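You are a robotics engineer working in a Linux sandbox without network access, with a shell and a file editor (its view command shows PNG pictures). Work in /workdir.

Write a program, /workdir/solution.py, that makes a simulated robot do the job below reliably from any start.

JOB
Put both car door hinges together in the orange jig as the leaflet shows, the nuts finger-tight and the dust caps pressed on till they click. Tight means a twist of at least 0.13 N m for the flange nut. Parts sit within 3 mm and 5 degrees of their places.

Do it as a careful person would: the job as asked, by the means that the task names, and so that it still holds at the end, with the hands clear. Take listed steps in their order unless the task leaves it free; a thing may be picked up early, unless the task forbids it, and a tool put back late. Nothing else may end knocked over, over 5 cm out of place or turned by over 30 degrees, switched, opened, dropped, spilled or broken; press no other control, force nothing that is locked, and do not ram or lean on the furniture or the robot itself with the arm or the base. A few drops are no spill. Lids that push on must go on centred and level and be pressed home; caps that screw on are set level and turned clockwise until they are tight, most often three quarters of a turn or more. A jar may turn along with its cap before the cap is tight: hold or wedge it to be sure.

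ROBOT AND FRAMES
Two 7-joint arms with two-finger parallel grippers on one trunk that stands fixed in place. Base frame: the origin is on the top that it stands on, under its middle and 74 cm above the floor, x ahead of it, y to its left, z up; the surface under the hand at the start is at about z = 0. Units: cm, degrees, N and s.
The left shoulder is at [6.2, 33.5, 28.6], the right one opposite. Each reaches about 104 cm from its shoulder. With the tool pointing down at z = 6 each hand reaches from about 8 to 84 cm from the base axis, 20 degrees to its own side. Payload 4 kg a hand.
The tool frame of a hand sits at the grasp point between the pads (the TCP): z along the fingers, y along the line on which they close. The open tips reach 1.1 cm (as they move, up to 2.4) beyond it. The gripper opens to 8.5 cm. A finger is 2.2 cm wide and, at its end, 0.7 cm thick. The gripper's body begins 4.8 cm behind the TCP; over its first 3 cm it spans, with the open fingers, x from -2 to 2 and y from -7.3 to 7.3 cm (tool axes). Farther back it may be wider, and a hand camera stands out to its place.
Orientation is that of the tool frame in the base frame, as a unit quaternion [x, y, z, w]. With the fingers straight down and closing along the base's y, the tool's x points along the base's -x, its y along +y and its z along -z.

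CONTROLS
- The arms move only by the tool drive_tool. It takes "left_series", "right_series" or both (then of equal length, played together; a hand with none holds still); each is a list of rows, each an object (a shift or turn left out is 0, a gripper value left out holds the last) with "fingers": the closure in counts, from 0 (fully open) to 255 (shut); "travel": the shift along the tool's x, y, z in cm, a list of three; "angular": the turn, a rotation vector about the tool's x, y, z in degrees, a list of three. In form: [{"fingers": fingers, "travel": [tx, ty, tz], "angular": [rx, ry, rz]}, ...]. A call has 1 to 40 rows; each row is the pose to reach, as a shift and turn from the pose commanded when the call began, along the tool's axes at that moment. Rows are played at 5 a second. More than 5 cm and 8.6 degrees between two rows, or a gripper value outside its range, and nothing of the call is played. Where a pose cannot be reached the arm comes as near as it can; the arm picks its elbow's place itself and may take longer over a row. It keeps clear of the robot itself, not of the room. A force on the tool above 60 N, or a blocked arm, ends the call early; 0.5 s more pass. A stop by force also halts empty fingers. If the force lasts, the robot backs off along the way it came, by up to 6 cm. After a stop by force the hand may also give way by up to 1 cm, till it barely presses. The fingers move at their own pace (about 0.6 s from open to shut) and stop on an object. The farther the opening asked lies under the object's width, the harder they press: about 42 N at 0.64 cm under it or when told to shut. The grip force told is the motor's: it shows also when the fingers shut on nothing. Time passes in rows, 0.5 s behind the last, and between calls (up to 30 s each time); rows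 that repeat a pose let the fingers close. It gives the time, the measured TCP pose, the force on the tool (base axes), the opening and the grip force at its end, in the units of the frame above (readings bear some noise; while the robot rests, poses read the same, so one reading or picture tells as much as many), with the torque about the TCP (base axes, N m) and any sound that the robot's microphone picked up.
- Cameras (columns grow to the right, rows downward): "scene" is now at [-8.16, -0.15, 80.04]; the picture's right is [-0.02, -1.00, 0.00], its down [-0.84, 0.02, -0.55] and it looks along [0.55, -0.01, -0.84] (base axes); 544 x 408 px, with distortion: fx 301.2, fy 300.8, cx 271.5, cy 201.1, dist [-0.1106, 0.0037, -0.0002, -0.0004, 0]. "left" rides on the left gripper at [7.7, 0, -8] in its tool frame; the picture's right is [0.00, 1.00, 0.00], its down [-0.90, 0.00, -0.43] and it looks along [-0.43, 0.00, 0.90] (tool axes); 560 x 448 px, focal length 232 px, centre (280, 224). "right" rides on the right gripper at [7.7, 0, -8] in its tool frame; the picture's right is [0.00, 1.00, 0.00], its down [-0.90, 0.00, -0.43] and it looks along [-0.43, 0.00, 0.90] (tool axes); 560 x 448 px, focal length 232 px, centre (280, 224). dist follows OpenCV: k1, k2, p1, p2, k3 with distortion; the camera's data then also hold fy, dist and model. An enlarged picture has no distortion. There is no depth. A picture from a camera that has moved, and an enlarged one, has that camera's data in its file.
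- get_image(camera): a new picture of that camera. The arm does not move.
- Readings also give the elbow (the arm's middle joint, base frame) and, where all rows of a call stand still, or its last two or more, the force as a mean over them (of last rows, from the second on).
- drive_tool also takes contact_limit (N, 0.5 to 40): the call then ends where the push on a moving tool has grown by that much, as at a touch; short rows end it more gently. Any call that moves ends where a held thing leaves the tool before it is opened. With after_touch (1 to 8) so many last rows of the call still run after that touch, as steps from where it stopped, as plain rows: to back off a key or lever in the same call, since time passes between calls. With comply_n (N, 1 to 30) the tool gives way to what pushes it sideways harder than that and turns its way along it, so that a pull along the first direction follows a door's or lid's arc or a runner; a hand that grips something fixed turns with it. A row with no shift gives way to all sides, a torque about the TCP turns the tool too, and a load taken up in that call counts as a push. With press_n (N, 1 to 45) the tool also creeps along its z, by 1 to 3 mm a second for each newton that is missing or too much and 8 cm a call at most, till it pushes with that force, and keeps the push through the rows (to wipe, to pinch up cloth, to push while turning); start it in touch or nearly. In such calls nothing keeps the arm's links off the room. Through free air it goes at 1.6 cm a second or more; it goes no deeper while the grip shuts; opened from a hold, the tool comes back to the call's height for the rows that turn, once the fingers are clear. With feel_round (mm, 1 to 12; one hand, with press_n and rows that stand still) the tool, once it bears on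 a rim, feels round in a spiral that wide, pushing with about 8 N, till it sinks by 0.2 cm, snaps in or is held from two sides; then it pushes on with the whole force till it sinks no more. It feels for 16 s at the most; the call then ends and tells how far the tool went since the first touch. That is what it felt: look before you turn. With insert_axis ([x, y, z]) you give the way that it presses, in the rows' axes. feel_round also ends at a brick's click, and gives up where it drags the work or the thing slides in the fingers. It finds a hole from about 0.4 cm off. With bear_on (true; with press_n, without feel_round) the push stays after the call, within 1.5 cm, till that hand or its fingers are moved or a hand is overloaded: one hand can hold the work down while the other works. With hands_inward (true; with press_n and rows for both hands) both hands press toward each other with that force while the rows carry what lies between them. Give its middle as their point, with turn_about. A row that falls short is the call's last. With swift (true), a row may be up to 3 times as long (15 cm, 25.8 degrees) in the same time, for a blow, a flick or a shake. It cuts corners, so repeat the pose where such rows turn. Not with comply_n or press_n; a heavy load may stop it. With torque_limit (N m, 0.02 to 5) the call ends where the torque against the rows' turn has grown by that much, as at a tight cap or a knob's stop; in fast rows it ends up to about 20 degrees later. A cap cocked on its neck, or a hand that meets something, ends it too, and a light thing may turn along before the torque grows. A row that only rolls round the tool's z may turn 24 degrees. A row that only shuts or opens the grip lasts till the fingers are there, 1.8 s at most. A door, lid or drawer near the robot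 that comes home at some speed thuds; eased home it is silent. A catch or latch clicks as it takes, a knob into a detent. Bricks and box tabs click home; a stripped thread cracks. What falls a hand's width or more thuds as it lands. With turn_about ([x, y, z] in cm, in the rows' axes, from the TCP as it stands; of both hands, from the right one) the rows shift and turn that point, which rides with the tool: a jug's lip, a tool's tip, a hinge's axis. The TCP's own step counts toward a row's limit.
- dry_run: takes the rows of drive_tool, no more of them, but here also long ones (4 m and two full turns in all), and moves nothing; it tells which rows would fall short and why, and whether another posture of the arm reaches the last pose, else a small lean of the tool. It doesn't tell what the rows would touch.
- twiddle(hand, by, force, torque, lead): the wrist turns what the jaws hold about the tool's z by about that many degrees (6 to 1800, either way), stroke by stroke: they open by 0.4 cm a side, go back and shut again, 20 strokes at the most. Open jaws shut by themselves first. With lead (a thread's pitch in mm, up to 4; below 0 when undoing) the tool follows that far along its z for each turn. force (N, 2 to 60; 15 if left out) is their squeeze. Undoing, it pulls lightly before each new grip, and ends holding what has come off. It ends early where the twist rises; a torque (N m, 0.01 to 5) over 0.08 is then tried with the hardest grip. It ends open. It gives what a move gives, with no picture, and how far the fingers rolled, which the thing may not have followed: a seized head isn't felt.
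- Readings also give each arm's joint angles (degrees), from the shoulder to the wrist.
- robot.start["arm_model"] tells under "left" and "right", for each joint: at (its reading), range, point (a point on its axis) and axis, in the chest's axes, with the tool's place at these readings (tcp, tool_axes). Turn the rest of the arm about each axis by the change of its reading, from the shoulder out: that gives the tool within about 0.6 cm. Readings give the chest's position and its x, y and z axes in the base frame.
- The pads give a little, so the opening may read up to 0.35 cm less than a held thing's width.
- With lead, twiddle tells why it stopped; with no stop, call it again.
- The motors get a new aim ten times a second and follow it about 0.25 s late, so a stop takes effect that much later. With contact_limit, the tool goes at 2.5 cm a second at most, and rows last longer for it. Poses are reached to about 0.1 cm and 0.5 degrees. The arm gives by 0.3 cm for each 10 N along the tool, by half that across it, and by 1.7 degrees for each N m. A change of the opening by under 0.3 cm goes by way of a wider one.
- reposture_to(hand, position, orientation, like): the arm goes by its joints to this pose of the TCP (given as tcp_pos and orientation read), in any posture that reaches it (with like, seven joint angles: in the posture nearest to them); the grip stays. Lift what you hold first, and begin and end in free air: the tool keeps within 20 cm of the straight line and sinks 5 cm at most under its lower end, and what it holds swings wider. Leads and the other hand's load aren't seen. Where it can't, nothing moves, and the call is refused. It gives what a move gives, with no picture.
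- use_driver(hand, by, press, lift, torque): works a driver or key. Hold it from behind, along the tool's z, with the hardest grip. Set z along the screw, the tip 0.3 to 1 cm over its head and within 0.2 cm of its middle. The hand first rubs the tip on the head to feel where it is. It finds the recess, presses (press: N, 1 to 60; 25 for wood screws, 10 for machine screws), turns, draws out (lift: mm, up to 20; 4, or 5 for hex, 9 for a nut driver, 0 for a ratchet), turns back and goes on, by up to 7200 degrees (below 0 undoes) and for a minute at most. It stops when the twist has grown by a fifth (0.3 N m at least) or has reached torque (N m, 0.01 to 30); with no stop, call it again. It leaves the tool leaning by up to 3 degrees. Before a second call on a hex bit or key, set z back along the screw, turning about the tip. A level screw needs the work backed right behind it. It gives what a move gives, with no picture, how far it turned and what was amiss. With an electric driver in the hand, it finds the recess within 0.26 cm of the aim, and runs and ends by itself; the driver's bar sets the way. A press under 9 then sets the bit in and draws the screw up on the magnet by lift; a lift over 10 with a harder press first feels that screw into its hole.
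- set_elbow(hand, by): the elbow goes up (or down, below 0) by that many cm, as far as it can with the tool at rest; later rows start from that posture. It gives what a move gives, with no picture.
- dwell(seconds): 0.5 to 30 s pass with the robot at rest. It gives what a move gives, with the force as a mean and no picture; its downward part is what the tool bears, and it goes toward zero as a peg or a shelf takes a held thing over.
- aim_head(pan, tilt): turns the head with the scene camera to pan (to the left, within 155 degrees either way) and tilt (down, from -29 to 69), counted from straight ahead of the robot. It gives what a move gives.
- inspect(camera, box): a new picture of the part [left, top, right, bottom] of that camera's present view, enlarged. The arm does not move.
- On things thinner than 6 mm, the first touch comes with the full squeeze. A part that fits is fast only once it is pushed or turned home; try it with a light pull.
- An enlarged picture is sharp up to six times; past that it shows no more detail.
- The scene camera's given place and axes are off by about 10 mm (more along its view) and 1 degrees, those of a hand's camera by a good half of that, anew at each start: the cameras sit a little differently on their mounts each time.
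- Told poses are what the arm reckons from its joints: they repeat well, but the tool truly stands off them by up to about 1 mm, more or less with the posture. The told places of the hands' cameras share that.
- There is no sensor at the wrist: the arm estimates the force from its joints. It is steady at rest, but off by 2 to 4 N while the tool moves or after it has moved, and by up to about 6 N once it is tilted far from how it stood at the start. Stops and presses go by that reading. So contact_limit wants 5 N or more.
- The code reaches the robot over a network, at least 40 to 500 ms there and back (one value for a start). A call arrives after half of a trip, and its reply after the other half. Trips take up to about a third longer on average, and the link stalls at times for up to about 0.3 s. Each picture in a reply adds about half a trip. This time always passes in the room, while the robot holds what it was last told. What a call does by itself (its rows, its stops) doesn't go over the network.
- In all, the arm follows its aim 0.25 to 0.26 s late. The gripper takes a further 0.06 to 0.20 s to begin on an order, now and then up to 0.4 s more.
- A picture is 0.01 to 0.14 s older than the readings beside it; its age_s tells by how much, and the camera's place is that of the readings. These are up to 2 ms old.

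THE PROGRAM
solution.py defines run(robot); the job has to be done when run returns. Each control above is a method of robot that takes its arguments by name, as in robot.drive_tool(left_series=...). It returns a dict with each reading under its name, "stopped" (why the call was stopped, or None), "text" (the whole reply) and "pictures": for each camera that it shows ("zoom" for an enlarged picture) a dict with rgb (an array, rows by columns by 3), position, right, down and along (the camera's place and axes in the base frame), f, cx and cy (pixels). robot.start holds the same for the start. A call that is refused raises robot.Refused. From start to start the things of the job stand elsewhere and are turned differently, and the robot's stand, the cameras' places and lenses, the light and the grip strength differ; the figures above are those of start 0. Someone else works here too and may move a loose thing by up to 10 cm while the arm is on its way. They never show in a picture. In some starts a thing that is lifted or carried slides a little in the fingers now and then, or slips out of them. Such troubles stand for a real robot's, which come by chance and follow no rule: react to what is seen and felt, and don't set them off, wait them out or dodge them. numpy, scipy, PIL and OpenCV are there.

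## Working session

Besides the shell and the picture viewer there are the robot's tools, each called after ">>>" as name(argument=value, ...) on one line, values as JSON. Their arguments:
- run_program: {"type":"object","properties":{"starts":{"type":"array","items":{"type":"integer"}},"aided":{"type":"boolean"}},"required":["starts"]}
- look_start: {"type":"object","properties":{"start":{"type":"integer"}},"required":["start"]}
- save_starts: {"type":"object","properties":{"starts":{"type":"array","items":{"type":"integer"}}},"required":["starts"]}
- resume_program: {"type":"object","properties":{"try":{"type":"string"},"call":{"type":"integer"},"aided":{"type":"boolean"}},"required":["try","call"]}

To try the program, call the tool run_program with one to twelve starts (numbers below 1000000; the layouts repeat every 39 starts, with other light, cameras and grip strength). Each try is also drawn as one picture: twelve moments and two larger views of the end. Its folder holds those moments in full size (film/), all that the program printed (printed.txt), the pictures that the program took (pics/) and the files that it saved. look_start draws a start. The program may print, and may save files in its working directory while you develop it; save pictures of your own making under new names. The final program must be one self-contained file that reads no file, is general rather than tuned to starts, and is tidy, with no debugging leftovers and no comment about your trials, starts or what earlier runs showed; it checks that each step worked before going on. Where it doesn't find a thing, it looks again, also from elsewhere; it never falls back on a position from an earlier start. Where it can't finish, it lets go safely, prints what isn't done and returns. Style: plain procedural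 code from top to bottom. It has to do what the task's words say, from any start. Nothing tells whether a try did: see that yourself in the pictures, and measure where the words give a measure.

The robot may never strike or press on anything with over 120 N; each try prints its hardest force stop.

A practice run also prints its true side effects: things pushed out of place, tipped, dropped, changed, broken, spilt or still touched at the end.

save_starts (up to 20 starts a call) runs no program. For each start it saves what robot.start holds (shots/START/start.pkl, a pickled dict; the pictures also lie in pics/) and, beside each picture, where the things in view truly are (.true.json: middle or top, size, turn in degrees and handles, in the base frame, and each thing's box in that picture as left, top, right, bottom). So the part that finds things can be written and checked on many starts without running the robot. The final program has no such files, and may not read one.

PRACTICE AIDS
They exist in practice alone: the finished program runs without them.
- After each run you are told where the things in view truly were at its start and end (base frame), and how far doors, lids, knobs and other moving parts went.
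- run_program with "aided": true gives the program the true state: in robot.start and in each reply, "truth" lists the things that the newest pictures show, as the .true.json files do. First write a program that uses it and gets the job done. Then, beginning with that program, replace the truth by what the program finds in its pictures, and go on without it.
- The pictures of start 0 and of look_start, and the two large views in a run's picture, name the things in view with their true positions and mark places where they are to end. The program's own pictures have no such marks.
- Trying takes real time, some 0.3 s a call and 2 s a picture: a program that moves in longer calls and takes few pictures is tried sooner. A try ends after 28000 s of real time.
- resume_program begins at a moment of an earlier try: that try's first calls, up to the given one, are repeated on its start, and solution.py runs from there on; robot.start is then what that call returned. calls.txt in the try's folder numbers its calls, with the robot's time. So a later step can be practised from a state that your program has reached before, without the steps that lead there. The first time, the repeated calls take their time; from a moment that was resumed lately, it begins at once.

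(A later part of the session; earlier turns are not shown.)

```bash
cd /workdir; cat src/e_arm.py src/f_setup.py
```

```text
# ---------------------------------------------------------------- what the arms can reach, and how clear they stay

HANDS = dict(left=1, right=-1)
UPPER_ARM, FOREARM, WRIST = 42.1, 31.45, 30.95
DOWN = turn(x=180)
CAMERA = np.array([7.7, 0, -8])
BERTH = dict(leaflet=1.2, post=0.6, base=0.5, wall=7.0)


def shoulder(hand):
    return np.array([6.0, 33.0 * HANDS[hand], 28.6])


def posture(hand, poses):
    """The seven joint angles that reach each tool pose with the elbow up, all counted the same way round."""
    out = poses[:, :3, 3] - WRIST * poses[:, :3, 2] - shoulder(hand)
    azimuth = np.arctan2(out[:, 1], out[:, 0])
    bend = np.arccos(np.clip((norm(out) ** 2 - UPPER_ARM ** 2 - FOREARM ** 2) / (2 * UPPER_ARM * FOREARM), -1, 1))
    pitch = np.arctan2(norm(out[:, :2]), out[:, 2]) - np.arctan2(FOREARM * np.sin(bend), UPPER_ARM + FOREARM * np.cos(bend))
    rest = Rotation.from_euler('ZY', np.c_[azimuth, pitch + bend]).inv().as_matrix() @ (poses[:, :3, :3] * [-1, -1, 1])
    return np.degrees(np.c_[azimuth, pitch, 0 * bend, bend, np.arctan2(rest[:, 1, 2], rest[:, 0, 2]),
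                            np.arccos(np.clip(rest[:, 2, 2], -1, 1)), np.arctan2(rest[:, 2, 1], -rest[:, 2, 0])])


def spare(hand, poses):
    """How many degrees each joint has left at each pose, up to limits somewhat short of its ends."""
    angles = posture(hand, poses)
    return np.minimum(angles - [-125, -45, -1, 18, -120, 12, -162], [125, 110, 1, 141, 120, 111, 162] - angles)


def strain(hand, poses):
    """How near the joints come to their limits at each pose: 0 when at ease, infinite when out of reach."""
    left = spare(hand, poses)
    return np.where(left.min(1) < 0, np.inf, (np.maximum(0, 1 - left / [50, 20, 0.1, 12, 60, 15, 60]) ** 2).sum(1))


def columns(things):
    """Each solid of the things, as its bounds and its planes; the space beneath it counts in, but not under a tumbled leaf."""
    found = []
    for thing in things:
        if thing.get('built') is not thing['pose']:
            berth, thing['built'], thing['columns'] = BERTH.get(thing['kind'], 0), thing['pose'], []
            for corners in FORMS[thing['kind']]['corners']:
                corners = carry(thing['pose'], corners)
                if thing['kind'] not in LEAVES or not aslant(thing['pose']):
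                    corners = np.r_[corners, corners * [1, 1, 0] - [0, 0, 50]]
                planes = np.unique(ConvexHull(corners).equations.round(4), axis=0) - [0, 0, 0, berth]
                thing['columns'].append((corners.min(0) - berth, corners.max(0) + berth, planes))
        found += thing['columns']
    return found


@lru_cache(None)
def hand_balls(gap):
    """The gripper and the wrist as balls (x, y, z, radius) in the tool frame."""
    housing, body, *fingers = gripper(gap)
    tips = shape(fingers[0:2] + fingers[3:5], 0.35)['points']
    rest = shape([housing, body, fingers[2], fingers[5]], 1.2)['points']
    return np.r_[np.c_[tips, np.zeros(len(tips))], np.c_[rest, np.full(len(rest), 0.2)], [(0, 0, z, 4.8) for z in range(-17, -34, -4)]]


def load(job):
    """The hand with the part of a job in it, or with none, as balls."""
    if job is None:
        return hand_balls(8.5)
    points = carry(job['hold'], FORMS[job['part']['kind']]['points'][::5])
    return np.r_[hand_balls(job['gap']), np.c_[points, np.zeros(len(points))]]


def gaps(points, radii, things, most):
    """How far each row of balls stays from the things and the table (at most this much)."""
    count, radii, points = len(points), np.tile(radii, len(points)), points.reshape(-1, 3)
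    least = np.minimum(points[:, 2] - radii, most)
    lows, highs = points.T - radii - most, points.T + radii + most
    span = lows.min(1), highs.max(1)
    for low, high, planes in columns(things):
        if (low < span[1]).all() and (high > span[0]).all():
            close = np.flatnonzero((lows[2] < high[2]) & (lows[0] < high[0]) & (highs[0] > low[0]) & (lows[1] < high[1]) & (highs[1] > low[1]))
            least[close] = np.minimum(least[close], (points[close] @ planes[:, :3].T + planes[:, 3]).max(1) - radii[close])
    return least.reshape(count, -1).min(1)


def clearance(poses, balls, things, most):
    """For each tool pose, how far the balls that ride with it stay from the things and the table."""
    return gaps(balls[:, :3] @ poses[:, :3, :3].transpose(0, 2, 1) + poses[:, None, :3, 3], balls[:, 3], things, most)


def room(hand, poses, balls, things, most=1.0):
    """The clearance, with the forearm taken into account."""
    azimuth, pitch = np.radians(posture(hand, poses)[:, :2]).T
    elbow = shoulder(hand) + UPPER_ARM * np.c_[np.sin(pitch) * np.cos(azimuth), np.sin(pitch) * np.sin(azimuth), np.cos(pitch)]
    forearm = np.linspace(poses[:, :3, 3] - WRIST * poses[:, :3, 2], elbow, 7, axis=1)
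    return np.minimum(clearance(poses, balls, things, most), gaps(forearm, np.full(7, 6.0), things, most))


def polar(hand, pose):
    """A tool pose as the arm sees it: the wrist's azimuth and distance, the TCP's height, the tool's tilt (two) and roll."""
    out = pose[:3, 3] - WRIST * pose[:3, 2] - shoulder(hand)
    azimuth = np.degrees(np.arctan2(out[1], out[0]))
    seen = turn(z=-azimuth) @ pose
    tilt = np.array([seen[1, 2], -seen[0, 2]]) * (180 - lean(seen)) / (norm(seen[:2, 2]) + 1e-9)
    return np.array([azimuth, norm(out[:2]), pose[2, 3], *tilt, heading(DOWN @ turn(*-tilt) @ seen)])


def from_polar(hand, six):
    pose = shift(*shoulder(hand)) @ turn(z=six[0]) @ shift(six[1]) @ turn(*six[3:5]) @ DOWN @ turn(z=six[5]) @ shift(z=WRIST)
    pose[2, 3] = six[2]
    return pose


def effort(hand, start, goal):
    """About how many seconds the way between two tool poses takes."""
    change = polar(hand, goal) - polar(hand, start)
    return max(norm(goal[:3, 3] - start[:3, 3]) / 20, norm([change[0] - change[5], *change[3:5]]) / 40)


def route(hand, start, goal, balls, things):
    """The lowest clear way within reach from one tool pose up, across and down to another, or None.

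    Where need be, the arm draws in or reaches out while it goes up and down."""
    ends = np.array([polar(hand, start), polar(hand, goal)])
    count = 2 * int(5.5 * effort(hand, start, goal)) + 3
    least = min(-3, spare(hand, np.array([start, goal]))[:, [3, 5]].min() - 1)
    tall, low = ([thing for thing in things if (thing['kind'] in BERTH) == high] for high in (True, False))
    margin = 0.8 * room(hand, np.array([start, goal]), balls, tall, 1.5).min()
    for out in (0, -8, 6, -18):
        for height in (0, 9, 11, 13, 16, 20, 25, 31, 37):
            vias = [six + (0, out, height - six[2], 0, 0, 0) if six[2] < height else six for six in ends]
            across = np.array([from_polar(hand, six) for six in np.linspace(*vias, count)])
            legs = np.array([from_polar(hand, six) for six in np.linspace(ends, vias, 8).reshape(-1, 6)])
            if spare(hand, across)[:, [3, 5]].min() > least and room(hand, across, balls, low, 1.3).min() > 1.2 \
                    and room(hand, across, balls, tall, 1.3).min() > max(margin, 0) and (out == 0 or room(hand, legs, balls, things).min() > 0.02):
                return [*across[::2], goal]
    return None


# ---------------------------------------------------------------- moving

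def command(cell, control, **arguments):
    """Calls a control of the robot, keeps its readings and listens for a click."""
    cell['told'] = getattr(cell['robot'], control)(**arguments)
    cell['clicked'] |= 'heard: snap' in cell['told']['text']
    return cell['told']


def reading(cell, hand, name):
    return cell['told'][f'{hand}_{name}']


def tool(cell, hand):
    pose = shift(*reading(cell, hand, 'tcp_pos'))
    pose[:3, :3] = Rotation.from_quat(reading(cell, hand, 'orientation')).as_matrix()
    return pose


def counts(gap):
    return int(round(np.interp(gap, [0, 0.76, 1.12, 1.8, 3.2, 4.52, 5.84, 7.24, 8.5], [255, 230, 220, 200, 160, 120, 80, 40, 0])))


def row(base, pose):
    change = inv(base) @ pose
    return dict(travel=change[:3, 3].round(4).tolist(), angular=rotvec(change).round(3).tolist())


def steps_along(start, poses, step, swing):
    """Poses from start through the given ones, no more than step cm and swing degrees apart."""
    steps = []
    for pose in poses:
        move, spin = pose[:3, 3] - start[:3, 3], rotvec(inv(start) @ pose)
        count = int(np.ceil(max(norm(move) / step, norm(spin) / swing) - 0.02))
        steps += [shift(*move * k / count) @ start @ turn(*spin * k / count) for k in range(1, count + 1)]
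        start = pose
    return steps


def glide(cell, hand, poses, step=4.7, swing=8.2, gap=None, rest=2, **options):
    """Moves the tool through the poses and tells why it stopped early, or None.

    Rows count from the place last commanded, round which the readings scatter; that place is kept as the hand's aim."""
    base = tool(cell, hand)
    if norm(cell['aim'][hand] - base[:3, 3]) < 0.17:
        base[:3, 3] = 0.6 * cell['aim'][hand] + 0.4 * base[:3, 3]
    steps = steps_along(base, poses, step, swing) + [poses[-1]] * rest
    fingers = {} if gap is None else dict(fingers=counts(gap))
    while steps:
        rows = [row(base, pose) | fingers for pose in steps[:40]]
        rows = rows[:next((k for k, one in enumerate(rows) if norm(one['angular']) > 170), 40)]
        if command(cell, 'drive_tool', **{hand + '_series': rows}, **options)['stopped']:
            cell['aim'][hand] = tool(cell, hand)[:3, 3]
            return cell['told']['stopped']
        base, steps = steps[len(rows) - 1], steps[len(rows):]
        cell['aim'][hand] = base[:3, 3]
    return None


def move(cell, hand, poses, **options):
    """Like glide, but the tool has to get there."""
    stop = glide(cell, hand, poses, **options)
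    miss = inv(poses[-1]) @ tool(cell, hand)
    if stop or norm(miss[:3, 3]) > 1.0 or norm(rotvec(miss)) > 3:
        raise RuntimeError(stop or f'the {hand} arm fell short')


def grip(cell, hand, gap):
    command(cell, 'drive_tool', **{hand + '_series': [dict(fingers=counts(gap))]})
    return reading(cell, hand, 'finger_gap')


def in_reach(cell, hand, poses):
    """Asks the robot whether the arm, from its present posture, follows these poses."""
    rows, last = [], np.zeros(3)
    for k in np.unique(np.linspace(0, len(poses) - 1, 38).round().astype(int)):
        rows.append(row(tool(cell, hand), poses[k]))
        spin = np.array(rows[-1]['angular'])
        last = min(spin, spin * (1 - 360 / (norm(spin) + 1e-9)), key=lambda way: norm(way - last))
        rows[-1]['angular'] = last.tolist()
    try:
        return 'fall short' not in cell['robot'].dry_run(**{hand + '_series': rows})['text']
    except cell['robot'].Refused:
        return False


def parked(hand):
    return from_polar(hand, [-7 * HANDS[hand], 30, 62, 0, -45, 0])


def park(cell, hand):
    """Puts an arm high up on its own side, with the elbow up and the joints mid-range."""
    like = posture(hand, parked(hand)[None])[0] * np.where(np.arange(7) % 2, 1, HANDS[hand]) * [-1, 1, 1, 1, 1, 1, 1]
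    way = route(hand, tool(cell, hand), parked(hand), load(cell['held']), cell['things']) if 'jig' in cell else None
    if way and in_reach(cell, hand, way):
        glide(cell, hand, way, rest=0)
    elif tool(cell, hand)[2, 3] < 42:
        glide(cell, hand, [shift(z=42 - tool(cell, hand)[2, 3]) @ tool(cell, hand)], rest=0)
    if np.abs(reading(cell, hand, 'joint angles') - like).max() > 30 and tool(cell, hand)[2, 3] > 33:
        try:
            command(cell, 'reposture_to', hand=hand, position=parked(hand)[:3, 3].tolist(), like=like.tolist(),
                    orientation=Rotation.from_matrix(parked(hand)[:3, :3]).as_quat().tolist())
        except cell['robot'].Refused:
            glide(cell, hand, [parked(hand)], rest=0)
    if cell['working'] == hand:
        cell['working'] = None


def take_turn(cell, hand):
    """One arm works at a time; the other is parked."""
    if cell['working'] not in (hand, None):
        park(cell, cell['working'])
    cell['working'] = hand


def travel(cell, hand, goal, **options):
    """Takes a hand by a clear way to a tool pose; where there is none from its present posture, by way of its parking place."""
    take_turn(cell, hand)
    for last in (False, True):
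        way = route(hand, tool(cell, hand), goal, load(cell['held']), cell['things'])
        if way and in_reach(cell, hand, way):
            return move(cell, hand, way, rest=3, **options)
        if last:
            raise RuntimeError(f'the {hand} arm has no clear way')
        park(cell, hand)
        cell['working'] = hand


def rise(cell, hand, height, **options):
    return glide(cell, hand, [shift(z=height) @ tool(cell, hand)], **options)


def above(pose, height):
    """A tool pose drawn back by so much, as nearly upward as it can be without moving along the closing line."""
    up = (0, 0, 1) - pose[2, 1] * pose[:3, 1]
    return shift(*height * up / norm(up)) @ pose


def lower(cell, hand, pose, limit=8):
    """Goes down to a tool pose, slowly at the end, unless it touches something; tells how far above the pose it ends."""
    close = [above(pose, 1.2)] if tool(cell, hand)[2, 3] > pose[2, 3] + 1.5 else []
    steps = steps_along(tool(cell, hand), close, 0.5, 3)
    glide(cell, hand, steps + steps_along((steps or [tool(cell, hand)])[-1], [pose], 0.2, 3), contact_limit=limit)
    return tool(cell, hand)[2, 3] - pose[2, 3]


# ---------------------------------------------------------------- looking

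def link(start, end, radius):
    """A stout rod between two points."""
    side = np.linalg.svd([np.subtract(end, start)])[2][1:]
    return solid([point + np.array(offset) @ side for point in (start, end) for offset in circle(radius, sides=8)])


def robot_covers(cell):
    """The robot's own parts as they stand, for telling what they hide in a picture."""
    covers = [(FORMS[thing['kind']], thing['pose'], 0.8) for thing in cell['things'] if thing['kind'] in ('post', 'base')]
    for hand in HANDS:
        pose, elbow = tool(cell, hand), np.array(reading(cell, hand, 'elbow'), float)
        wrist, palm = carry(pose, [(0, 0, -WRIST), (0, 0, -15)])
        covers += [(shape(gripper(reading(cell, hand, 'finger_gap'))[1:], 9), pose, 0.12),
                   (shape([link(shoulder(hand), elbow, 6.5), link(elbow, wrist, 6), link(wrist, palm, 5)], 99), np.eye(4), 0)]
    return covers


def snap(cell, hand, point, span):
    """A view from the hand's camera, enlarged to about span cm round the point."""
    camera = tool(cell, hand) @ cell['mount'][hand] @ cell['trim'][hand]
    local = carry(inv(camera), point)
    half = np.array([1, 0.8]) * np.clip(116 * span / local[2], 50, 280)
    middle = np.clip([280, 224] + 232 * local[:2] / local[2], half, [560, 448] - half)
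    corners = np.r_[np.ceil(middle - half), np.floor(middle + half)].astype(int).tolist()
    view = view_of(cell['robot'].inspect(camera=hand, box=corners)['pictures']['zoom'])
    return view | dict(hand=hand, told=view['pose'], pose=view['pose'] @ cell['trim'][hand], covers=robot_covers(cell))


def aim_at(cell, point, distance, hands, like=None, shun=()):
    """Brings the camera of one of the hands to that distance over the point; tells which hand, or None.

    like is a tool pose that the hand should be near; shun are camera places that have been tried already."""
    sight = carry(turn(y=-12), (0, 0, 1))
    tilts = [np.eye(4)] + [turn(*carry(turn(z=way), (tilt, 0, 0))) for tilt in (15, 30, 45) for way in range(0, 360, 45)]
    first = 0 if like is None else heading(like)
    poses = np.array([tilt @ turn(z=first + roll) @ DOWN for tilt in tilts for roll in range(0, 360, 30)])
    eyes = point - distance * poses[:, :3, :3] @ sight
    poses[:, :3, 3] = eyes - poses[:, :3, :3] @ CAMERA
    slant = np.degrees(np.arccos((eyes[:, 2] - point[2]) / distance))
    options = []
    for hand in hands:
        costs = 3 * strain(hand, poses) + (slant / 16) ** 2 + 8 * (1 + poses[:, 2, 2]) + 2 * (hand != cell['working'])
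        for eye in shun:
            costs += 12 * np.maximum(0, 1 - norm(eyes - eye) / (0.55 * distance))
        options += [(costs[k] + 0.5 * effort(hand, tool(cell, hand) if like is None else like, poses[k]), hand, k)
                    for k in np.flatnonzero(np.isfinite(costs))]
    tall = [thing for thing in cell['things'] if thing['kind'] in BERTH]
    tries = 0
    for _, hand, k in sorted(options):
        if any(hidden(FORMS[thing['kind']], carry(inv(thing['pose']), [point]), carry(inv(thing['pose']), eyes[k]), 1.0)[0] for thing in tall) \
                or room(hand, poses[k:k + 1], hand_balls(8.5), cell['things'], 2)[0] < 1.5:
            continue
        take_turn(cell, hand)
        way = route(hand, tool(cell, hand), poses[k], hand_balls(8.5), cell['things'])
        if way and in_reach(cell, hand, way):
            move(cell, hand, way, gap=8.5, rest=3)
            return hand
        tries += 1
        if tries == 3:
            park(cell, hand)
        if tries == 8:
            break
    return None


# ---------------------------------------------------------------- getting ready

def new_cell(robot):
    """All that the program knows about the robot and its table."""
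    cell = dict(robot=robot, told=robot.start, working=None, held=None, clicked=False, aim={}, mount={}, trim={}, tone={},
                things=[dict(kind='post', pose=np.eye(4))], failed=[], unexplained=[], lost={})
    for hand in HANDS:
        cell['things'].append(dict(kind='base', pose=shift(*shoulder(hand)[:2])))
        cell['aim'][hand] = tool(cell, hand)[:3, 3]
        cell['mount'][hand] = inv(tool(cell, hand)) @ view_of(robot.start['pictures'][hand])['pose']
        cell['trim'][hand] = np.eye(4)
    return cell


def set_up(cell):
    """Parks the arms, finds the table, the jig and the leaflet from the head, and calibrates the hands' cameras.

    An arm that stands close to the wall behind the table has no room for its elbow and stays parked."""
    for hand in sorted(HANDS, key=lambda hand: -HANDS[hand] * tool(cell, hand)[1, 3]):
        park(cell, hand)
    views, jig = [], None
    for pan, tilt in ((0, 69), (0, 50), (30, 60), (-30, 60), (0, 60)):
        command(cell, 'aim_head', pan=pan, tilt=tilt)
        views.append(view_of(cell['robot'].get_image(camera='scene')['pictures']['scene']))
        fit = find_jig(views[-1], table_tone(views[-1])[0]) if jig is None else None
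        if fit is not None:
            jig = shift(*on_level(views[-1], project(views[-1], fit[:3, 3]), 0)) @ turn(z=heading(fit))
        if jig is not None and len(views) > 1 and pan == 0:
            break
    else:
        raise RuntimeError('the jig was not found')
    bounds = np.array([table_bounds(view, jig) for view in views])
    cell['table'] = np.array([bounds[:, 0].min(0), bounds[:, 1].max(0)])
    leaflet = max((find_leaflet(view, jig) for view in views), key=lambda pair: pair[0])[1]
    wall = jig @ shift(y=cell['table'][1, 1])
    cell['jig'] = dict(kind='jig', pose=jig)
    behind = [dict(kind=kind, pose=pose) for kind, pose in (('wall', wall), ('leaflet', leaflet)) if pose is not None]
    cell['things'] += [cell['jig'], *behind]
    cell['hands'] = [hand for hand in HANDS if carry(inv(wall), shoulder(hand))[1] < -18]
    views = []
    for hand in cell['hands']:
        views += calibrate(cell, hand)
        for thing in behind:
            thing['pose'] = cell['jig']['pose'] @ inv(jig) @ thing['pose']
        jig = cell['jig']['pose']
    return views


def calibrate(cell, hand):
    """Looks at the jig from three sides, to learn both where it is and how the camera sits on this hand."""
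    views, fits = [], []
    for distance, roll, aside in ((40, 0, 13), (27, 60, -8), (27, -60, -8), (30, 0, 0), (36, 90, 8), (36, -90, 8)):
        middle = carry(cell['jig']['pose'], (0, 2.9, 1))
        like = shift(*middle + [0, 0, distance]) @ turn(z=polar(hand, shift(*middle) @ DOWN)[0] + roll) @ DOWN
        if not aim_at(cell, middle + aside * HANDS[hand] * like[:3, 1], distance, [hand], like, [view['pose'][:3, 3] for view in views]):
            continue
        view = snap(cell, hand, middle, distance + 10)
        if hand not in cell['tone']:
            cell['tone'][hand] = table_tone(view)
        fit = find_jig(view, cell['tone'][hand][0])
        if fit is not None:
            views, fits = views + [view], fits + [fit]
        if len(views) == 3:
            break
    else:
        raise RuntimeError(f'the {hand} camera did not get three views of the jig')
    rough = cell['jig']['pose']

    def placed(numbers):
        return nudge(numbers[:6]), rough @ shift(*numbers[6:8]) @ turn(z=numbers[8])

    def misses(numbers):
        trim, jig = placed(numbers)
        marks = FORMS['jig']['points'][::40]
        return np.concatenate([project(view | dict(pose=view['told'] @ trim), carry(jig, marks)) - project(view, carry(fit, marks))
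                               for view, fit in zip(views, fits)]).ravel()

    def scene(numbers):
        trim, jig = placed(first + numbers)
        return [(view | dict(pose=view['told'] @ trim), FORMS['jig'], jig, ()) for view in views]

    first = least_squares(lambda numbers: np.r_[misses(numbers), numbers[:6]], np.zeros(9), loss='soft_l1').x
    cell['trim'][hand], cell['jig']['pose'] = placed(first + settle(scene, np.full(9, 0.3), (0.1, 0.06, 0.04, 0.03)))
    return [view | dict(pose=view['told'] @ cell['trim'][hand]) for view in views]
```

```bash
cd /workdir; cat src/c_vision.py src/d_find.py; cat src/x_drop.py src/x_n.py src/x_dev.py; cat t_mc.py
```

```text
# ---------------------------------------------------------------- fitting shapes to the edges in pictures

def view_of(picture):
    """A picture without distortion, with its camera's pose and a map of how much redder than blue it is."""
    rgb = np.ascontiguousarray(picture['rgb'])
    if 'dist' in picture:
        lens, plain = (np.array([[picture['f'], 0, picture['cx']], [0, fy, picture['cy']], [0, 0, 1]]) for fy in (picture['fy'], picture['f']))
        rgb = cv2.undistort(rgb, lens, np.asarray(picture['dist'], float), None, plain)
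    pose = shift(*picture['position'])
    pose[:3, :3] = Rotation.from_matrix(np.array([picture['right'], picture['down'], picture['along']]).T).as_matrix()
    smooth = cv2.GaussianBlur(rgb.astype(np.float32), (0, 0), 0.8)
    return dict(rgb=rgb, smooth=smooth, warmth=np.log((smooth[..., 0] + 4) / (smooth[..., 2] + 4)), pose=pose,
                f=picture['f'], centre=np.array([picture['cx'], picture['cy']]) - 0.5, covers=[])


def pixels(view, local):
    """Picture coordinates of points given in the camera's frame."""
    return view['centre'] + view['f'] * local[..., :2] / np.maximum(local[..., 2:], 0.1)


def project(view, points):
    return pixels(view, carry(inv(view['pose']), points))


def rays(view, uv):
    flat = (np.asarray(uv, float) - view['centre']) / view['f']
    return np.concatenate([flat, np.ones_like(flat[..., :1])], -1) @ view['pose'][:3, :3].T


def on_level(view, uv, z):
    ray = rays(view, uv)
    return view['pose'][:3, 3] + ray * (z - view['pose'][2, 3]) / np.minimum(ray[..., 2:], -1e-3)


def sample(image, uv):
    uv = np.asarray(uv, np.float32).reshape(len(uv), -1, 2)
    return cv2.remap(image, uv[..., 0], uv[..., 1], cv2.INTER_LINEAR, borderMode=cv2.BORDER_REPLICATE)


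def within(view, uv, margin=3):
    rows, cols = view['rgb'].shape[:2]
    return ((uv >= margin) & (uv <= np.array([cols, rows]) - 1 - margin)).all(-1)


def outline(view, form, pose, others=()):
    """The edge points of a shape that the view shows, with their normals in the picture."""
    local = inv(view['pose']) @ pose
    eye = inv(local)[:3, 3]
    front1 = ((eye - form['points']) * form['n1']).sum(1) > 0
    front2 = ((eye - form['points']) * form['n2']).sum(1) > 0
    keep = np.flatnonzero((front1 != front2) | (front1 & form['crisp']))
    keep = keep[within(view, pixels(view, carry(local, form['points'][keep])))]
    keep = keep[~hidden(form, form['points'][keep], eye)]
    for other, place, swell in [*others, *view['covers']]:
        keep = keep[~hidden(other, carry(inv(place) @ pose, form['points'][keep]),
                            carry(inv(place), view['pose'][:3, 3]), swell)]
    points = form['points'][keep]
    along = pixels(view, carry(local, points + 0.01 * form['along'][keep])) - pixels(view, carry(local, points))
    along /= norm(along)[:, None] + 1e-9
    return points, along[:, ::-1] * [1, -1]


def edge_strength(view, uv, normals, steps):
    """How sharply the colour changes along each normal at the given steps, relative to the brightness."""
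    spots = uv[:, None] + normals[:, None] * steps[:, None]
    across = normals[:, None, ::-1] * [1, -1]
    change, level = 0, 0
    for side in (-1.5, 0, 1.5):
        ahead = sample(view['smooth'], spots + side * across + 0.75 * normals[:, None])
        behind = sample(view['smooth'], spots + side * across - 0.75 * normals[:, None])
        change, level = change + ahead - behind, level + ahead + behind
    return norm(change) / (norm(level) / 2 + 150)


def nearest_edges(view, uv, normals, reach):
    """For each point the distance along its normal to the likeliest edge, and that edge's weight."""
    steps = np.arange(-int(2 * reach) - 2, int(2 * reach) + 3, dtype=float)
    strength = edge_strength(view, uv, normals, steps)
    low, mid, high = strength[:, :-2], strength[:, 1:-1], strength[:, 2:]
    faint = np.clip(0.5 * np.median(mid.max(1)), 0.03, 0.08)
    merit = np.where((mid >= low) & (mid > high), mid ** 2 / (mid ** 2 + faint ** 2), 0)
    pick = np.arange(len(uv)), (merit * np.exp(-0.5 * (steps[1:-1] / reach) ** 2)).argmax(1)
    fine = 0.5 * (low[pick] - high[pick]) / np.minimum(low[pick] - 2 * mid[pick] + high[pick], -1e-9)
    return steps[1:-1][pick[1]] + np.clip(fine, -0.5, 0.5), merit[pick]


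def settle(scene, spread, reaches):
    """Finds the numbers for which the shapes of scene(numbers) lie on the edges in their views.

    scene gives a list of (view, shape, pose, things that may hide it); spread is how far each number
    may be off at the outset, and reaches are the search distances (cm) of the rounds."""
    spread = np.asarray(spread, float)
    numbers = np.zeros(len(spread))

    def across(items, marks):
        return np.concatenate([(project(view, carry(pose, points)) * normals).sum(1)
                               for (view, _, pose, _), (points, normals) in zip(items, marks)])

    for reach in reaches:
        items = scene(numbers)
        marks = [outline(*item) for item in items]
        found = []
        for (view, _, pose, _), (points, normals) in zip(items, marks):
            if len(points):
                local = carry(inv(view['pose']) @ pose, points)
                width = max(1.2, reach * view['f'] / local[:, 2].mean())
                found.append([*nearest_edges(view, pixels(view, local), normals, width), np.full(len(points), width)])
        if not found:
            break
        miss, merit, width = np.concatenate(found, axis=1)
        now = across(items, marks)
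        slopes = np.array([across(scene(numbers + step), marks) - now for step in np.diag(spread * 0.01)]).T * 100
        change = np.zeros(len(spread))
        for strictness in (1.0, 0.7, 0.5, 0.5):
            weight = merit / (1 + ((miss - slopes @ change) / (strictness * width)) ** 2) ** 2 / (4 * width)
            change = np.linalg.solve((slopes.T * weight) @ slopes + np.eye(len(spread)),
                                     (slopes.T * weight) @ miss - numbers / spread)
        numbers = numbers + change * spread
    return numbers


def refit(views, form, pose, spread, reaches, others=()):
    """The pose moved onto the edges in the views; spread is the doubt in its six numbers, along the base's axes."""
    def moved(six):
        return shift(*pose[:3, 3]) @ nudge(six) @ shift(*-pose[:3, 3]) @ pose
    return moved(settle(lambda six: [(view, form, moved(six), others) for view in views], np.add(spread, 1e-4), reaches))


def support(view, form, pose, others=()):
    """The share of the shape's visible edges that the view confirms, and how many edge points that rests on."""
    points, normals = outline(view, form, pose, others)
    if len(points) < 10:
        return 0.0, 0
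    miss, merit = nearest_edges(view, project(view, carry(pose, points)), normals, 1.5)
    return np.mean(merit * np.exp(-0.5 * (miss / max(1.0, 0.04 / grain(view, pose))) ** 2)), len(points)


def grain(view, pose):
    """The size of a pixel (cm) at a place."""
    return max(1.0, carry(inv(view['pose']), pose[:3, 3])[2]) / view['f']


def map_cells(view, scale, points, normals):
    """Where edge points fall in the edge maps: the direction, the row and the column of each."""
    u, v = np.round((project(view, points) + 0.5) * scale - 0.5).astype(int).T
    return np.round(np.arctan2(normals[:, 1], normals[:, 0]) * 8 / np.pi).astype(int) % 8, v, u


def edge_maps(view, scale):
    """For eight directions, where the shrunken picture has an edge across that direction; edges marked as known are faded."""
    small = cv2.resize(view['smooth'], None, fx=scale, fy=scale, interpolation=cv2.INTER_AREA)
    level = 8 * (norm(cv2.blur(small, (3, 3))) + 25)[..., None]
    gx, gy = (cv2.Sobel(small, cv2.CV_32F, dx, 1 - dx) / level for dx in (1, 0))
    xx, xy, yy = (gx * gx).sum(2), (gx * gy).sum(2), (gy * gy).sum(2)
    maps = []
    for angle in np.arange(8) * np.pi / 8:
        c, s = np.cos(angle), np.sin(angle)
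        power = c * c * xx + 2 * c * s * xy + s * s * yy
        maps.append(cv2.GaussianBlur((power / (power + 8 * (xx + yy - power) + 0.05 ** 2)).astype(np.float32), (0, 0), 0.7))
    known = np.zeros(np.add((8, *xx.shape), (0, 1, 1)), np.float32)
    for points, normals in view.get('known', ()):
        known[map_cells(view, scale, points, normals)] = 0.7
    return np.array(maps) * (1 - ndimage.maximum_filter(known, 3, mode='wrap')[:, :-1, :-1])


def shrinkage(view, pose, fineness):
    """By how much to shrink the picture so that a pixel at this place is about fineness cm."""
    return min(1.0, 2 ** (np.round(2 * np.log2(grain(view, pose) / fineness)) / 2))


def slidings(view, form, poses, scale, far):
    """For each pose, the shape's edge points and how well they fit when slid over the shrunken picture by up to far pixels."""
    if ('maps', scale) not in view:
        view['maps', scale] = edge_maps(view, scale)
    windows = np.lib.stride_tricks.sliding_window_view(
        np.pad(view['maps', scale], ((0, 0), (far, far + 1), (far, far + 1))), (2 * far + 1, 2 * far + 1), (1, 2))
    for pose in poses:
        points, normals = outline({**view, 'covers': []}, form, pose)
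        yield points, windows[map_cells(view, scale, carry(pose, points), normals)].sum(0) / max(len(points), 10)


def hunt(view, form, poses, reach, fineness):
    """Slides the shape in each pose over the picture, by up to reach cm; gives (score, pose), best first."""
    scale = shrinkage(view, poses[0], fineness)
    far = int(reach * scale / grain(view, poses[0])) + 1
    results = []
    for pose, (points, scores) in zip(poses, slidings(view, form, poses, scale, far)):
        if len(points) < 10:
            results.append((0.0, pose))
            continue
        step = (np.array(np.unravel_index(scores.argmax(), scores.shape))[::-1] - far) / scale
        centre = carry(pose, points.mean(0))
        results.append((scores.max(), shift(*on_level(view, project(view, centre) + step, centre[2]) - centre) @ pose))
    return sorted(results, key=lambda result: -result[0])


def hunt_in_space(views, form, poses, centre, offsets, fineness):
    """Like hunt, in several views at once: the shape, posed round the centre, is tried at each of the offsets."""
    scales = [shrinkage(view, shift(*centre), fineness) for view in views]
    steps = [np.round((project(view, centre + offsets) - project(view, centre)) * scale).astype(int) for view, scale in zip(views, scales)]
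    far = int(np.abs(steps).max())
    places = [(step + far) @ (1, 2 * far + 1) for step in steps]
    results = []
    for pose, *slid in zip(poses, *(slidings(view, form, poses, scale, far) for view, scale in zip(views, scales))):
        scores = sum(scores.ravel()[place] for (_, scores), place in zip(slid, places))
        results.append((scores.max(), shift(*offsets[scores.argmax()]) @ pose))
    return sorted(results, key=lambda result: -result[0])


# ---------------------------------------------------------------- finding the table, the jig and the leaflet

def table_tone(view):
    """The warmth and brightness of the table, which fills most of the picture just ahead of the robot."""
    uv = project(view, np.stack(np.meshgrid(np.arange(10.0, 55), np.arange(-30.0, 30), 0), -1).reshape(-1, 3))
    uv = uv[within(view, uv)]
    return np.median(sample(view['warmth'], uv)), np.median(sample(view['smooth'], uv).mean(-1))


def find_jig(view, warmth):
    """The pose of the jig, or None: an orange patch of about its size, within reach, whose edges fit."""
    wide = int(4.5 / grain(view, shift(*on_level(view, view['centre'], 0)))) | 1
    orange = (cv2.GaussianBlur(view['warmth'], (0, 0), 0.7) > warmth + 0.2).astype(np.uint8)
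    orange = cv2.morphologyEx(orange, cv2.MORPH_CLOSE, np.ones((wide, wide)))
    best = 0.33, None
    for contour in cv2.findContours(orange, cv2.RETR_EXTERNAL, cv2.CHAIN_APPROX_NONE)[0]:
        centre, sides, angle = cv2.minAreaRect(on_level(view, contour[:, 0], 1.0)[:, :2].astype(np.float32))
        if 18 < max(sides) < 34 and 6 < min(sides) < 18 and norm(centre) < 90:
            angle += 90 * (sides[0] < sides[1])
            poses = [shift(*centre) @ turn(z=angle + half + more) @ shift(y=-2.9) for half in (0, 180) for more in range(-12, 13, 3)]
            pose = hunt(view, FORMS['jig'], poses, 5, 0.35)[0][1]
            poses = [shift(z=z) @ pose @ turn(z=more) for z in (-1.5, -0.5, 0.5, 1.5) for more in (-1.5, 0, 1.5)]
            pose = hunt(view, FORMS['jig'], poses, 2, 0.15)[0][1]
            pose = refit([view], FORMS['jig'], pose, (1, 1, 1, 1, 1, 2), (0.2, 0.15, 0.1, 0.07, 0.05))
            best = max(best, (support(view, FORMS['jig'], pose)[0], pose), key=lambda pair: pair[0])
    return best[1]


def find_leaflet(view, jig):
    """The score and the pose (or None) of the leaflet: a bright face behind the jig, darker all round."""
    face = shift(y=-9.3) @ turn(x=61.1)
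    rim = np.array([(x, 0, 0, 1) for x in np.arange(-20, 21)] + [(21 * s, y, -s, 0) for s in (-1, 1) for y in np.arange(1, 22)], float)
    inner, outer = (carry(face, np.c_[rim[:, :2] + away * rim[:, 2:], np.zeros(len(rim))]) for away in (0.7, -0.9))
    light = np.log(ndimage.maximum_filter(view['smooth'].min(2), 2) + 10)
    places = carry(jig, np.stack(np.meshgrid(np.arange(-25, 25, 0.8), np.arange(18, 48, 0.8), 0), -1).reshape(-1, 3)) * [1, 1, 0]
    best = 0.25, None
    for angle in heading(jig) + np.arange(-24, 25, 2):
        inside, outside = (project(view, places[:, None] + carry(turn(z=angle), points)) for points in (inner, outer))
        scores = (np.clip(sample(light, inside) - sample(light, outside), -0.3, 0.8) * within(view, outside)).mean(1)
        best = max(best, (scores.max(), shift(*places[scores.argmax()]) @ turn(z=angle)), key=lambda pair: pair[0])
    return best


def table_bounds(view, jig):
    """The corners (low and high x and y in the jig's frame) of as much of the table as the view shows."""
    plain = np.abs(cv2.GaussianBlur(view['warmth'], (0, 0), 1.5) - table_tone(view)[0] - 0.05) < 0.17
    patches = ndimage.label(ndimage.binary_opening(plain, np.ones((5, 5))))[0]
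    rows, cols = np.nonzero(patches == np.bincount(patches.ravel())[1:].argmax() + 1)
    return np.percentile(carry(inv(jig), on_level(view, np.c_[cols, rows], 0))[:, :2], [0.1, 99.9], axis=0)


# ======== practice drops
_D = dict(left=0, rng=None)
_travel0, _install0 = travel, install
def install(cell, kind, side, place):
    if _D['rng'] is None:
        _D['rng'] = np.random.default_rng(int(abs(cell['jig']['pose'][0, 3]) * 1000))
    _D['left'] = DROPS.get(kind, 0)
    return _install0(cell, kind, side, place)
def travel(cell, hand, goal, **options):
    job = cell['held']
    if job and 'direct' in job and _D['left'] > 0 and traceback.extract_stack()[-2].name == 'insert':
        _D['left'] -= 1
        rng = _D['rng']
        spot = carry(cell['jig']['pose'], (rng.uniform(-12, 12), rng.uniform(-4, 10), 0))
        aim = goal.copy(); aim[:2, 3] = spot[:2]; aim = shift(z=0) @ aim @ turn(z=rng.uniform(-40, 40))
        aim[2, 3] = max(aim[2, 3], 10.5)
        way = route(hand, tool(cell, hand), aim, load(job), cell['things'])
        if way and in_reach(cell, hand, way):
            steps = steps_along(tool(cell, hand), way, 4.7, 8.2)
            if len(steps) > 6:
                glide(cell, hand, steps[:-5], rest=0); steps = steps[-5:]
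            base = tool(cell, hand); steps = steps_along(base, steps, 4.5, 8)
            k = len(steps) - rng.integers(0, 3)
            rows = [row(base, p) | (dict(fingers=counts(job['gap'])) if i >= k else {}) for i, p in enumerate(steps + [steps[-1]] * 4)]
            command(cell, 'drive_tool', **{hand + '_series': rows})
            cell['aim'][hand] = tool(cell, hand)[:3, 3]
            rise(cell, hand, 2); grip(cell, hand, 0)
            raise RuntimeError(f"DROP {job['part']['kind']} at jig {carry(inv(cell['jig']['pose']), spot)[:2].round()}")
    return _travel0(cell, hand, goal, **options)

DROPS = dict(body=4, blue=4, yellow=4, bush=1, nut=2, cap=2)


# ======== development wrapper
import pickle, time, os, builtins, traceback
cv2.setNumThreads(1)
_LOG = None; _T0 = time.time(); _V = []; _S = {}
def log(*a):
    global _LOG
    _LOG = _LOG or open('log.txt', 'w')
    builtins.print(f"{time.time()-_T0:4.0f} {_S.get('clock',0):5.1f}", *a, file=_LOG, flush=True)
def print(*a):
    log('>>', *a)
    if not str(a[0]).startswith('      '): builtins.print(f"{_S.get('clock',0):.0f}", *a)
def _r(x, n=2): return np.round(np.asarray(x, float), n).tolist()
def _pose(P): return f"{_r(P[:3,3])} h{heading(P):.0f} l{lean(P):.0f}"
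def _state(cell): return {k: v for k, v in cell.items() if k != 'robot'} | dict(told={k: x for k, x in cell['told'].items() if k not in ('pictures',)})
def _wrap(name, after=None, before=None):
    f = globals()[name]
    def g(*a, **k):
        if before: before(*a, **k)
        r = f(*a, **k)
        if after: after(r, *a, **k)
        return r
    globals()[name] = g
def _snapped(view, cell, hand, point, span):
    n = len(_V); _V.append(1)
    strip = lambda t: {k: x for k, x in t.items() if k in ('kind', 'pose', 'side')}
    held = cell['held'] and (cell['held'] | dict(part=strip(cell['held']['part'])))
    pickle.dump(dict(view={k: view[k] for k in ('rgb', 'pose', 'told', 'f', 'centre', 'hand')}, told={k: x for k, x in cell['told'].items() if k not in ('pictures', 'truth', 'text')},
                     things=[strip(t) for t in cell['things']], held=held, tone=cell['tone'], table=cell['table'], truth=_S.get('truth'), hands=cell.get('hands'),
                     caller=traceback.extract_stack()[-3].name), open(f'v{n:03d}.pkl', 'wb'))
    log(f'VIEW {n} call {_S["n"]}', traceback.extract_stack()[-3].name, hand, span)
_wrap('snap', _snapped)
_wrap('scan', lambda r, cell, view: log('  scan:', ' '.join(f"{t['kind']}{t.get('share',0):.2f}" for t in loose(cell)), 'odd', _r(cell['unexplained'], 0)))
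def _job(r, cell, part, *a):
    if r: log('  plan', part['kind'], _pose(part['pose']), r['hand'], f"cost {r['cost']:.1f} w{r['width']} g{r['gap']} tilt {180-lean(r['grasp']):.0f}/{180-lean(r['place']):.0f}", 'direct' in r)
_wrap('plan_fit', _job); _wrap('plan_hop', _job)
def _held0(cell, view): _S['hold'] = cell['held']['hold']; _S['trim'] = cell['trim'][view['hand']]
def _held1(r, cell, view):
    a, b = _S['hold'], cell['held']['hold']; k = cell['held']['part']['kind']; log('  held', 'NOFIT' if a is b else '', _r(middle(k, b) - middle(k, a)), _r(rotvec(b @ inv(a)), 1), 'trim', _r((inv(_S['trim']) @ cell['trim'][view['hand']])[0, 3]))
_wrap('sight_held', _held1, _held0)
def _pin(r, cell, view, side, *a):
    if fitted(cell, side): q = inv(cell['jig']['pose'] @ shift(side * PIN[0], PIN[1])) @ fitted(cell, side)[0]['pose']; log('  pin', _r(q[:2, 3]), round(heading(q), 1))
_wrap('sight_pin', _pin)
_wrap('lower', lambda r, cell, hand, pose, *a: log('  lower ->', round(r, 2), _r((tool(cell, hand) - pose)[:2, 3])))
_wrap('sight_fitted', lambda p, cell, view, kind, goal: log('  fitted', kind, None if p is None else f"{_r((inv(goal) @ p)[:3, 3])} lean {lean(inv(goal) @ p):.1f} s {support(view, FORMS[kind], p, screens(cell['things'], goal[:3, 3]))[0]:.2f}"))
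def _inst(cell, kind, side, place):
    log('INSTALL', kind, side, 'call', _S['n']); pickle.dump(_state(cell), open(f"cell{_S['n']:04d}.pkl", 'wb'))
_wrap('install', None, _inst)
def _studied(r, cell, views, kind, spot):
    tr = [(t['centre'], t['tilt']) for t in _S.get('truth') or [] if dict(body='body', blue='blue', yellow='yellow', bush='bush', nut='nut', cap='cap')[kind] in t['name'] and norm(np.subtract(t['centre'], spot)[:2]) < 9]
    log('  studied', kind, _r(spot, 1), 'none' if 'pose' not in r else f"{_r(middle(kind, r['pose']))} l{lean(r['pose']):.0f} s {r['share']:.2f} e {r['evidence']:.2f}", 'truth', tr)
_wrap('tumbled', _studied)
_run = run
def run(robot):
    _S['n'] = 0
    class R:
        start = robot.start; Refused = robot.Refused
        def __getattr__(s, n):
            def f(**k):
                _S['n'] += 1
                r = getattr(robot, n)(**k)
                if 'truth' in r and n in ('inspect', 'get_image'): _S['truth'] = r['truth']
                if n == 'dry_run':
                    if 'fall short' in r['text']: log('   dry', r['text'][:300])
                elif 'left_tcp_pos' in r and n != 'aim_head':
                    _S['clock'] = r['clock']
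                    h = k.get('hand') or ('left' if 'left_series' in k else 'right')
                    opt = {a: b for a, b in k.items() if not a.endswith('series') and a not in ('hand', 'position', 'orientation', 'like')}
                    extra = [l for l in r['text'].split('\n') if 'joints allow' not in l and not l.startswith(('left_', 'right_', 'chest', 'head pan', 'clock', 'truth', 'stopped')) and l.strip()]
                    log(f"{n[:5]} {h[0]} {len(k.get(h+'_series',[]))}", opt or '', r[h + '_tcp_pos'], 'F', _r(r[h + '_force'], 0), 'g', r[h + '_finger_gap'], 'J', [round(x) for x in r[h + '_joint angles']],
                        'STOP ' + r['stopped'].split('; the commanded')[0] if r['stopped'] else '', ' | '.join(extra)[:400])
                return r
            return f
    try: _run(R())
    except Exception:
        print(traceback.format_exc()[-1500:])
    builtins.print('end', _S.get('clock'), f'real {time.time()-_T0:.0f}')
from t_plan import *
def rest(kind,P):
    A=attitudes(kind); up=P[2,:3]; a=max(A,key=lambda a:a[2,:3]@up+(0.25 if lean(a)<1 else 0))
    R=P.copy(); R[:3,3]=0
    ax=np.cross(R[:3,:3]@a[2,:3],(0,0,1)); n=norm(ax)
    if n>1e-6: R=turn(*ax/n*np.degrees(np.arccos(np.clip(a[2,:3]@up,-1,1))))@R
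    Q=shift(*middle(kind,P))@R@shift(*-middle(kind,np.eye(4)))
    return shift(z=-carry(Q,FORMS[kind]['hull'])[:,2].min())@Q
def right(cell,part):
    kind=part['kind']; txt=''
    for k in range(5):
        if lean(part['pose'])<1: return txt+' OK'
        for tries in range(4):
            job=plan_hop(cell,part,np.array([0,0,1]))
            if not job or not rt(cell,job,part): break
            cell['failed'].append((job['hand'],job['grasp'])); txt+='(route)'
        if not job: return txt+' FAIL'
        P=job['place']@job['hold']
        txt+=f"[{job['hand'][0]}{job['cost']:.0f} w{job['width']} {180-lean(job['grasp']):.0f}/{180-lean(job['place']):.0f} l{lean(P):.0f}]"
        part['pose']=rest(kind,P)
    return txt+' LOOP'
if __name__=='__main__':
  rng=np.random.default_rng(int(sys.argv[1]))
  if len(sys.argv)>3:
    for kind in LEAVES: print(kind,[(round(lean(a)),a[2,:3].round(2).tolist()) for a in attitudes(kind)])
  for n in range(int(sys.argv[2])):
    s=int(rng.integers(39)); cell=world(s); kind=rng.choice(['body','body','blue','yellow'])
    if not loose(cell,kind): continue
    cell['things']=without(cell['things'],loose(cell,kind)[0])
    A=attitudes(kind)[1:]; a=A[rng.integers(len(A))]
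    while True:
        spot=carry(cell['jig']['pose'],(rng.uniform(-20,20),rng.uniform(-12,18),0))
        P=shift(*spot)@turn(z=rng.uniform(0,360))@a@shift(*-middle(kind,np.eye(4))); P=shift(z=-carry(P,FORMS[kind]['hull'])[:,2].min())@P
        pts=carry(P,FORMS[kind]['points'])
        if min((pts@pl[:,:3].T+pl[:,3]).max(1).min() for _,_,pl in columns(cell['things']))>0.1: break
    part=dict(kind=kind,pose=P,studied=True); cell['things'].append(part); t0=time.time()
    print(s,kind,f'l{lean(P):.0f}',a[2,:3].round(1),carry(inv(cell['jig']['pose']),spot)[:2].round(),right(cell,part),f'{time.time()-t0:.0f}s',flush=True)
```

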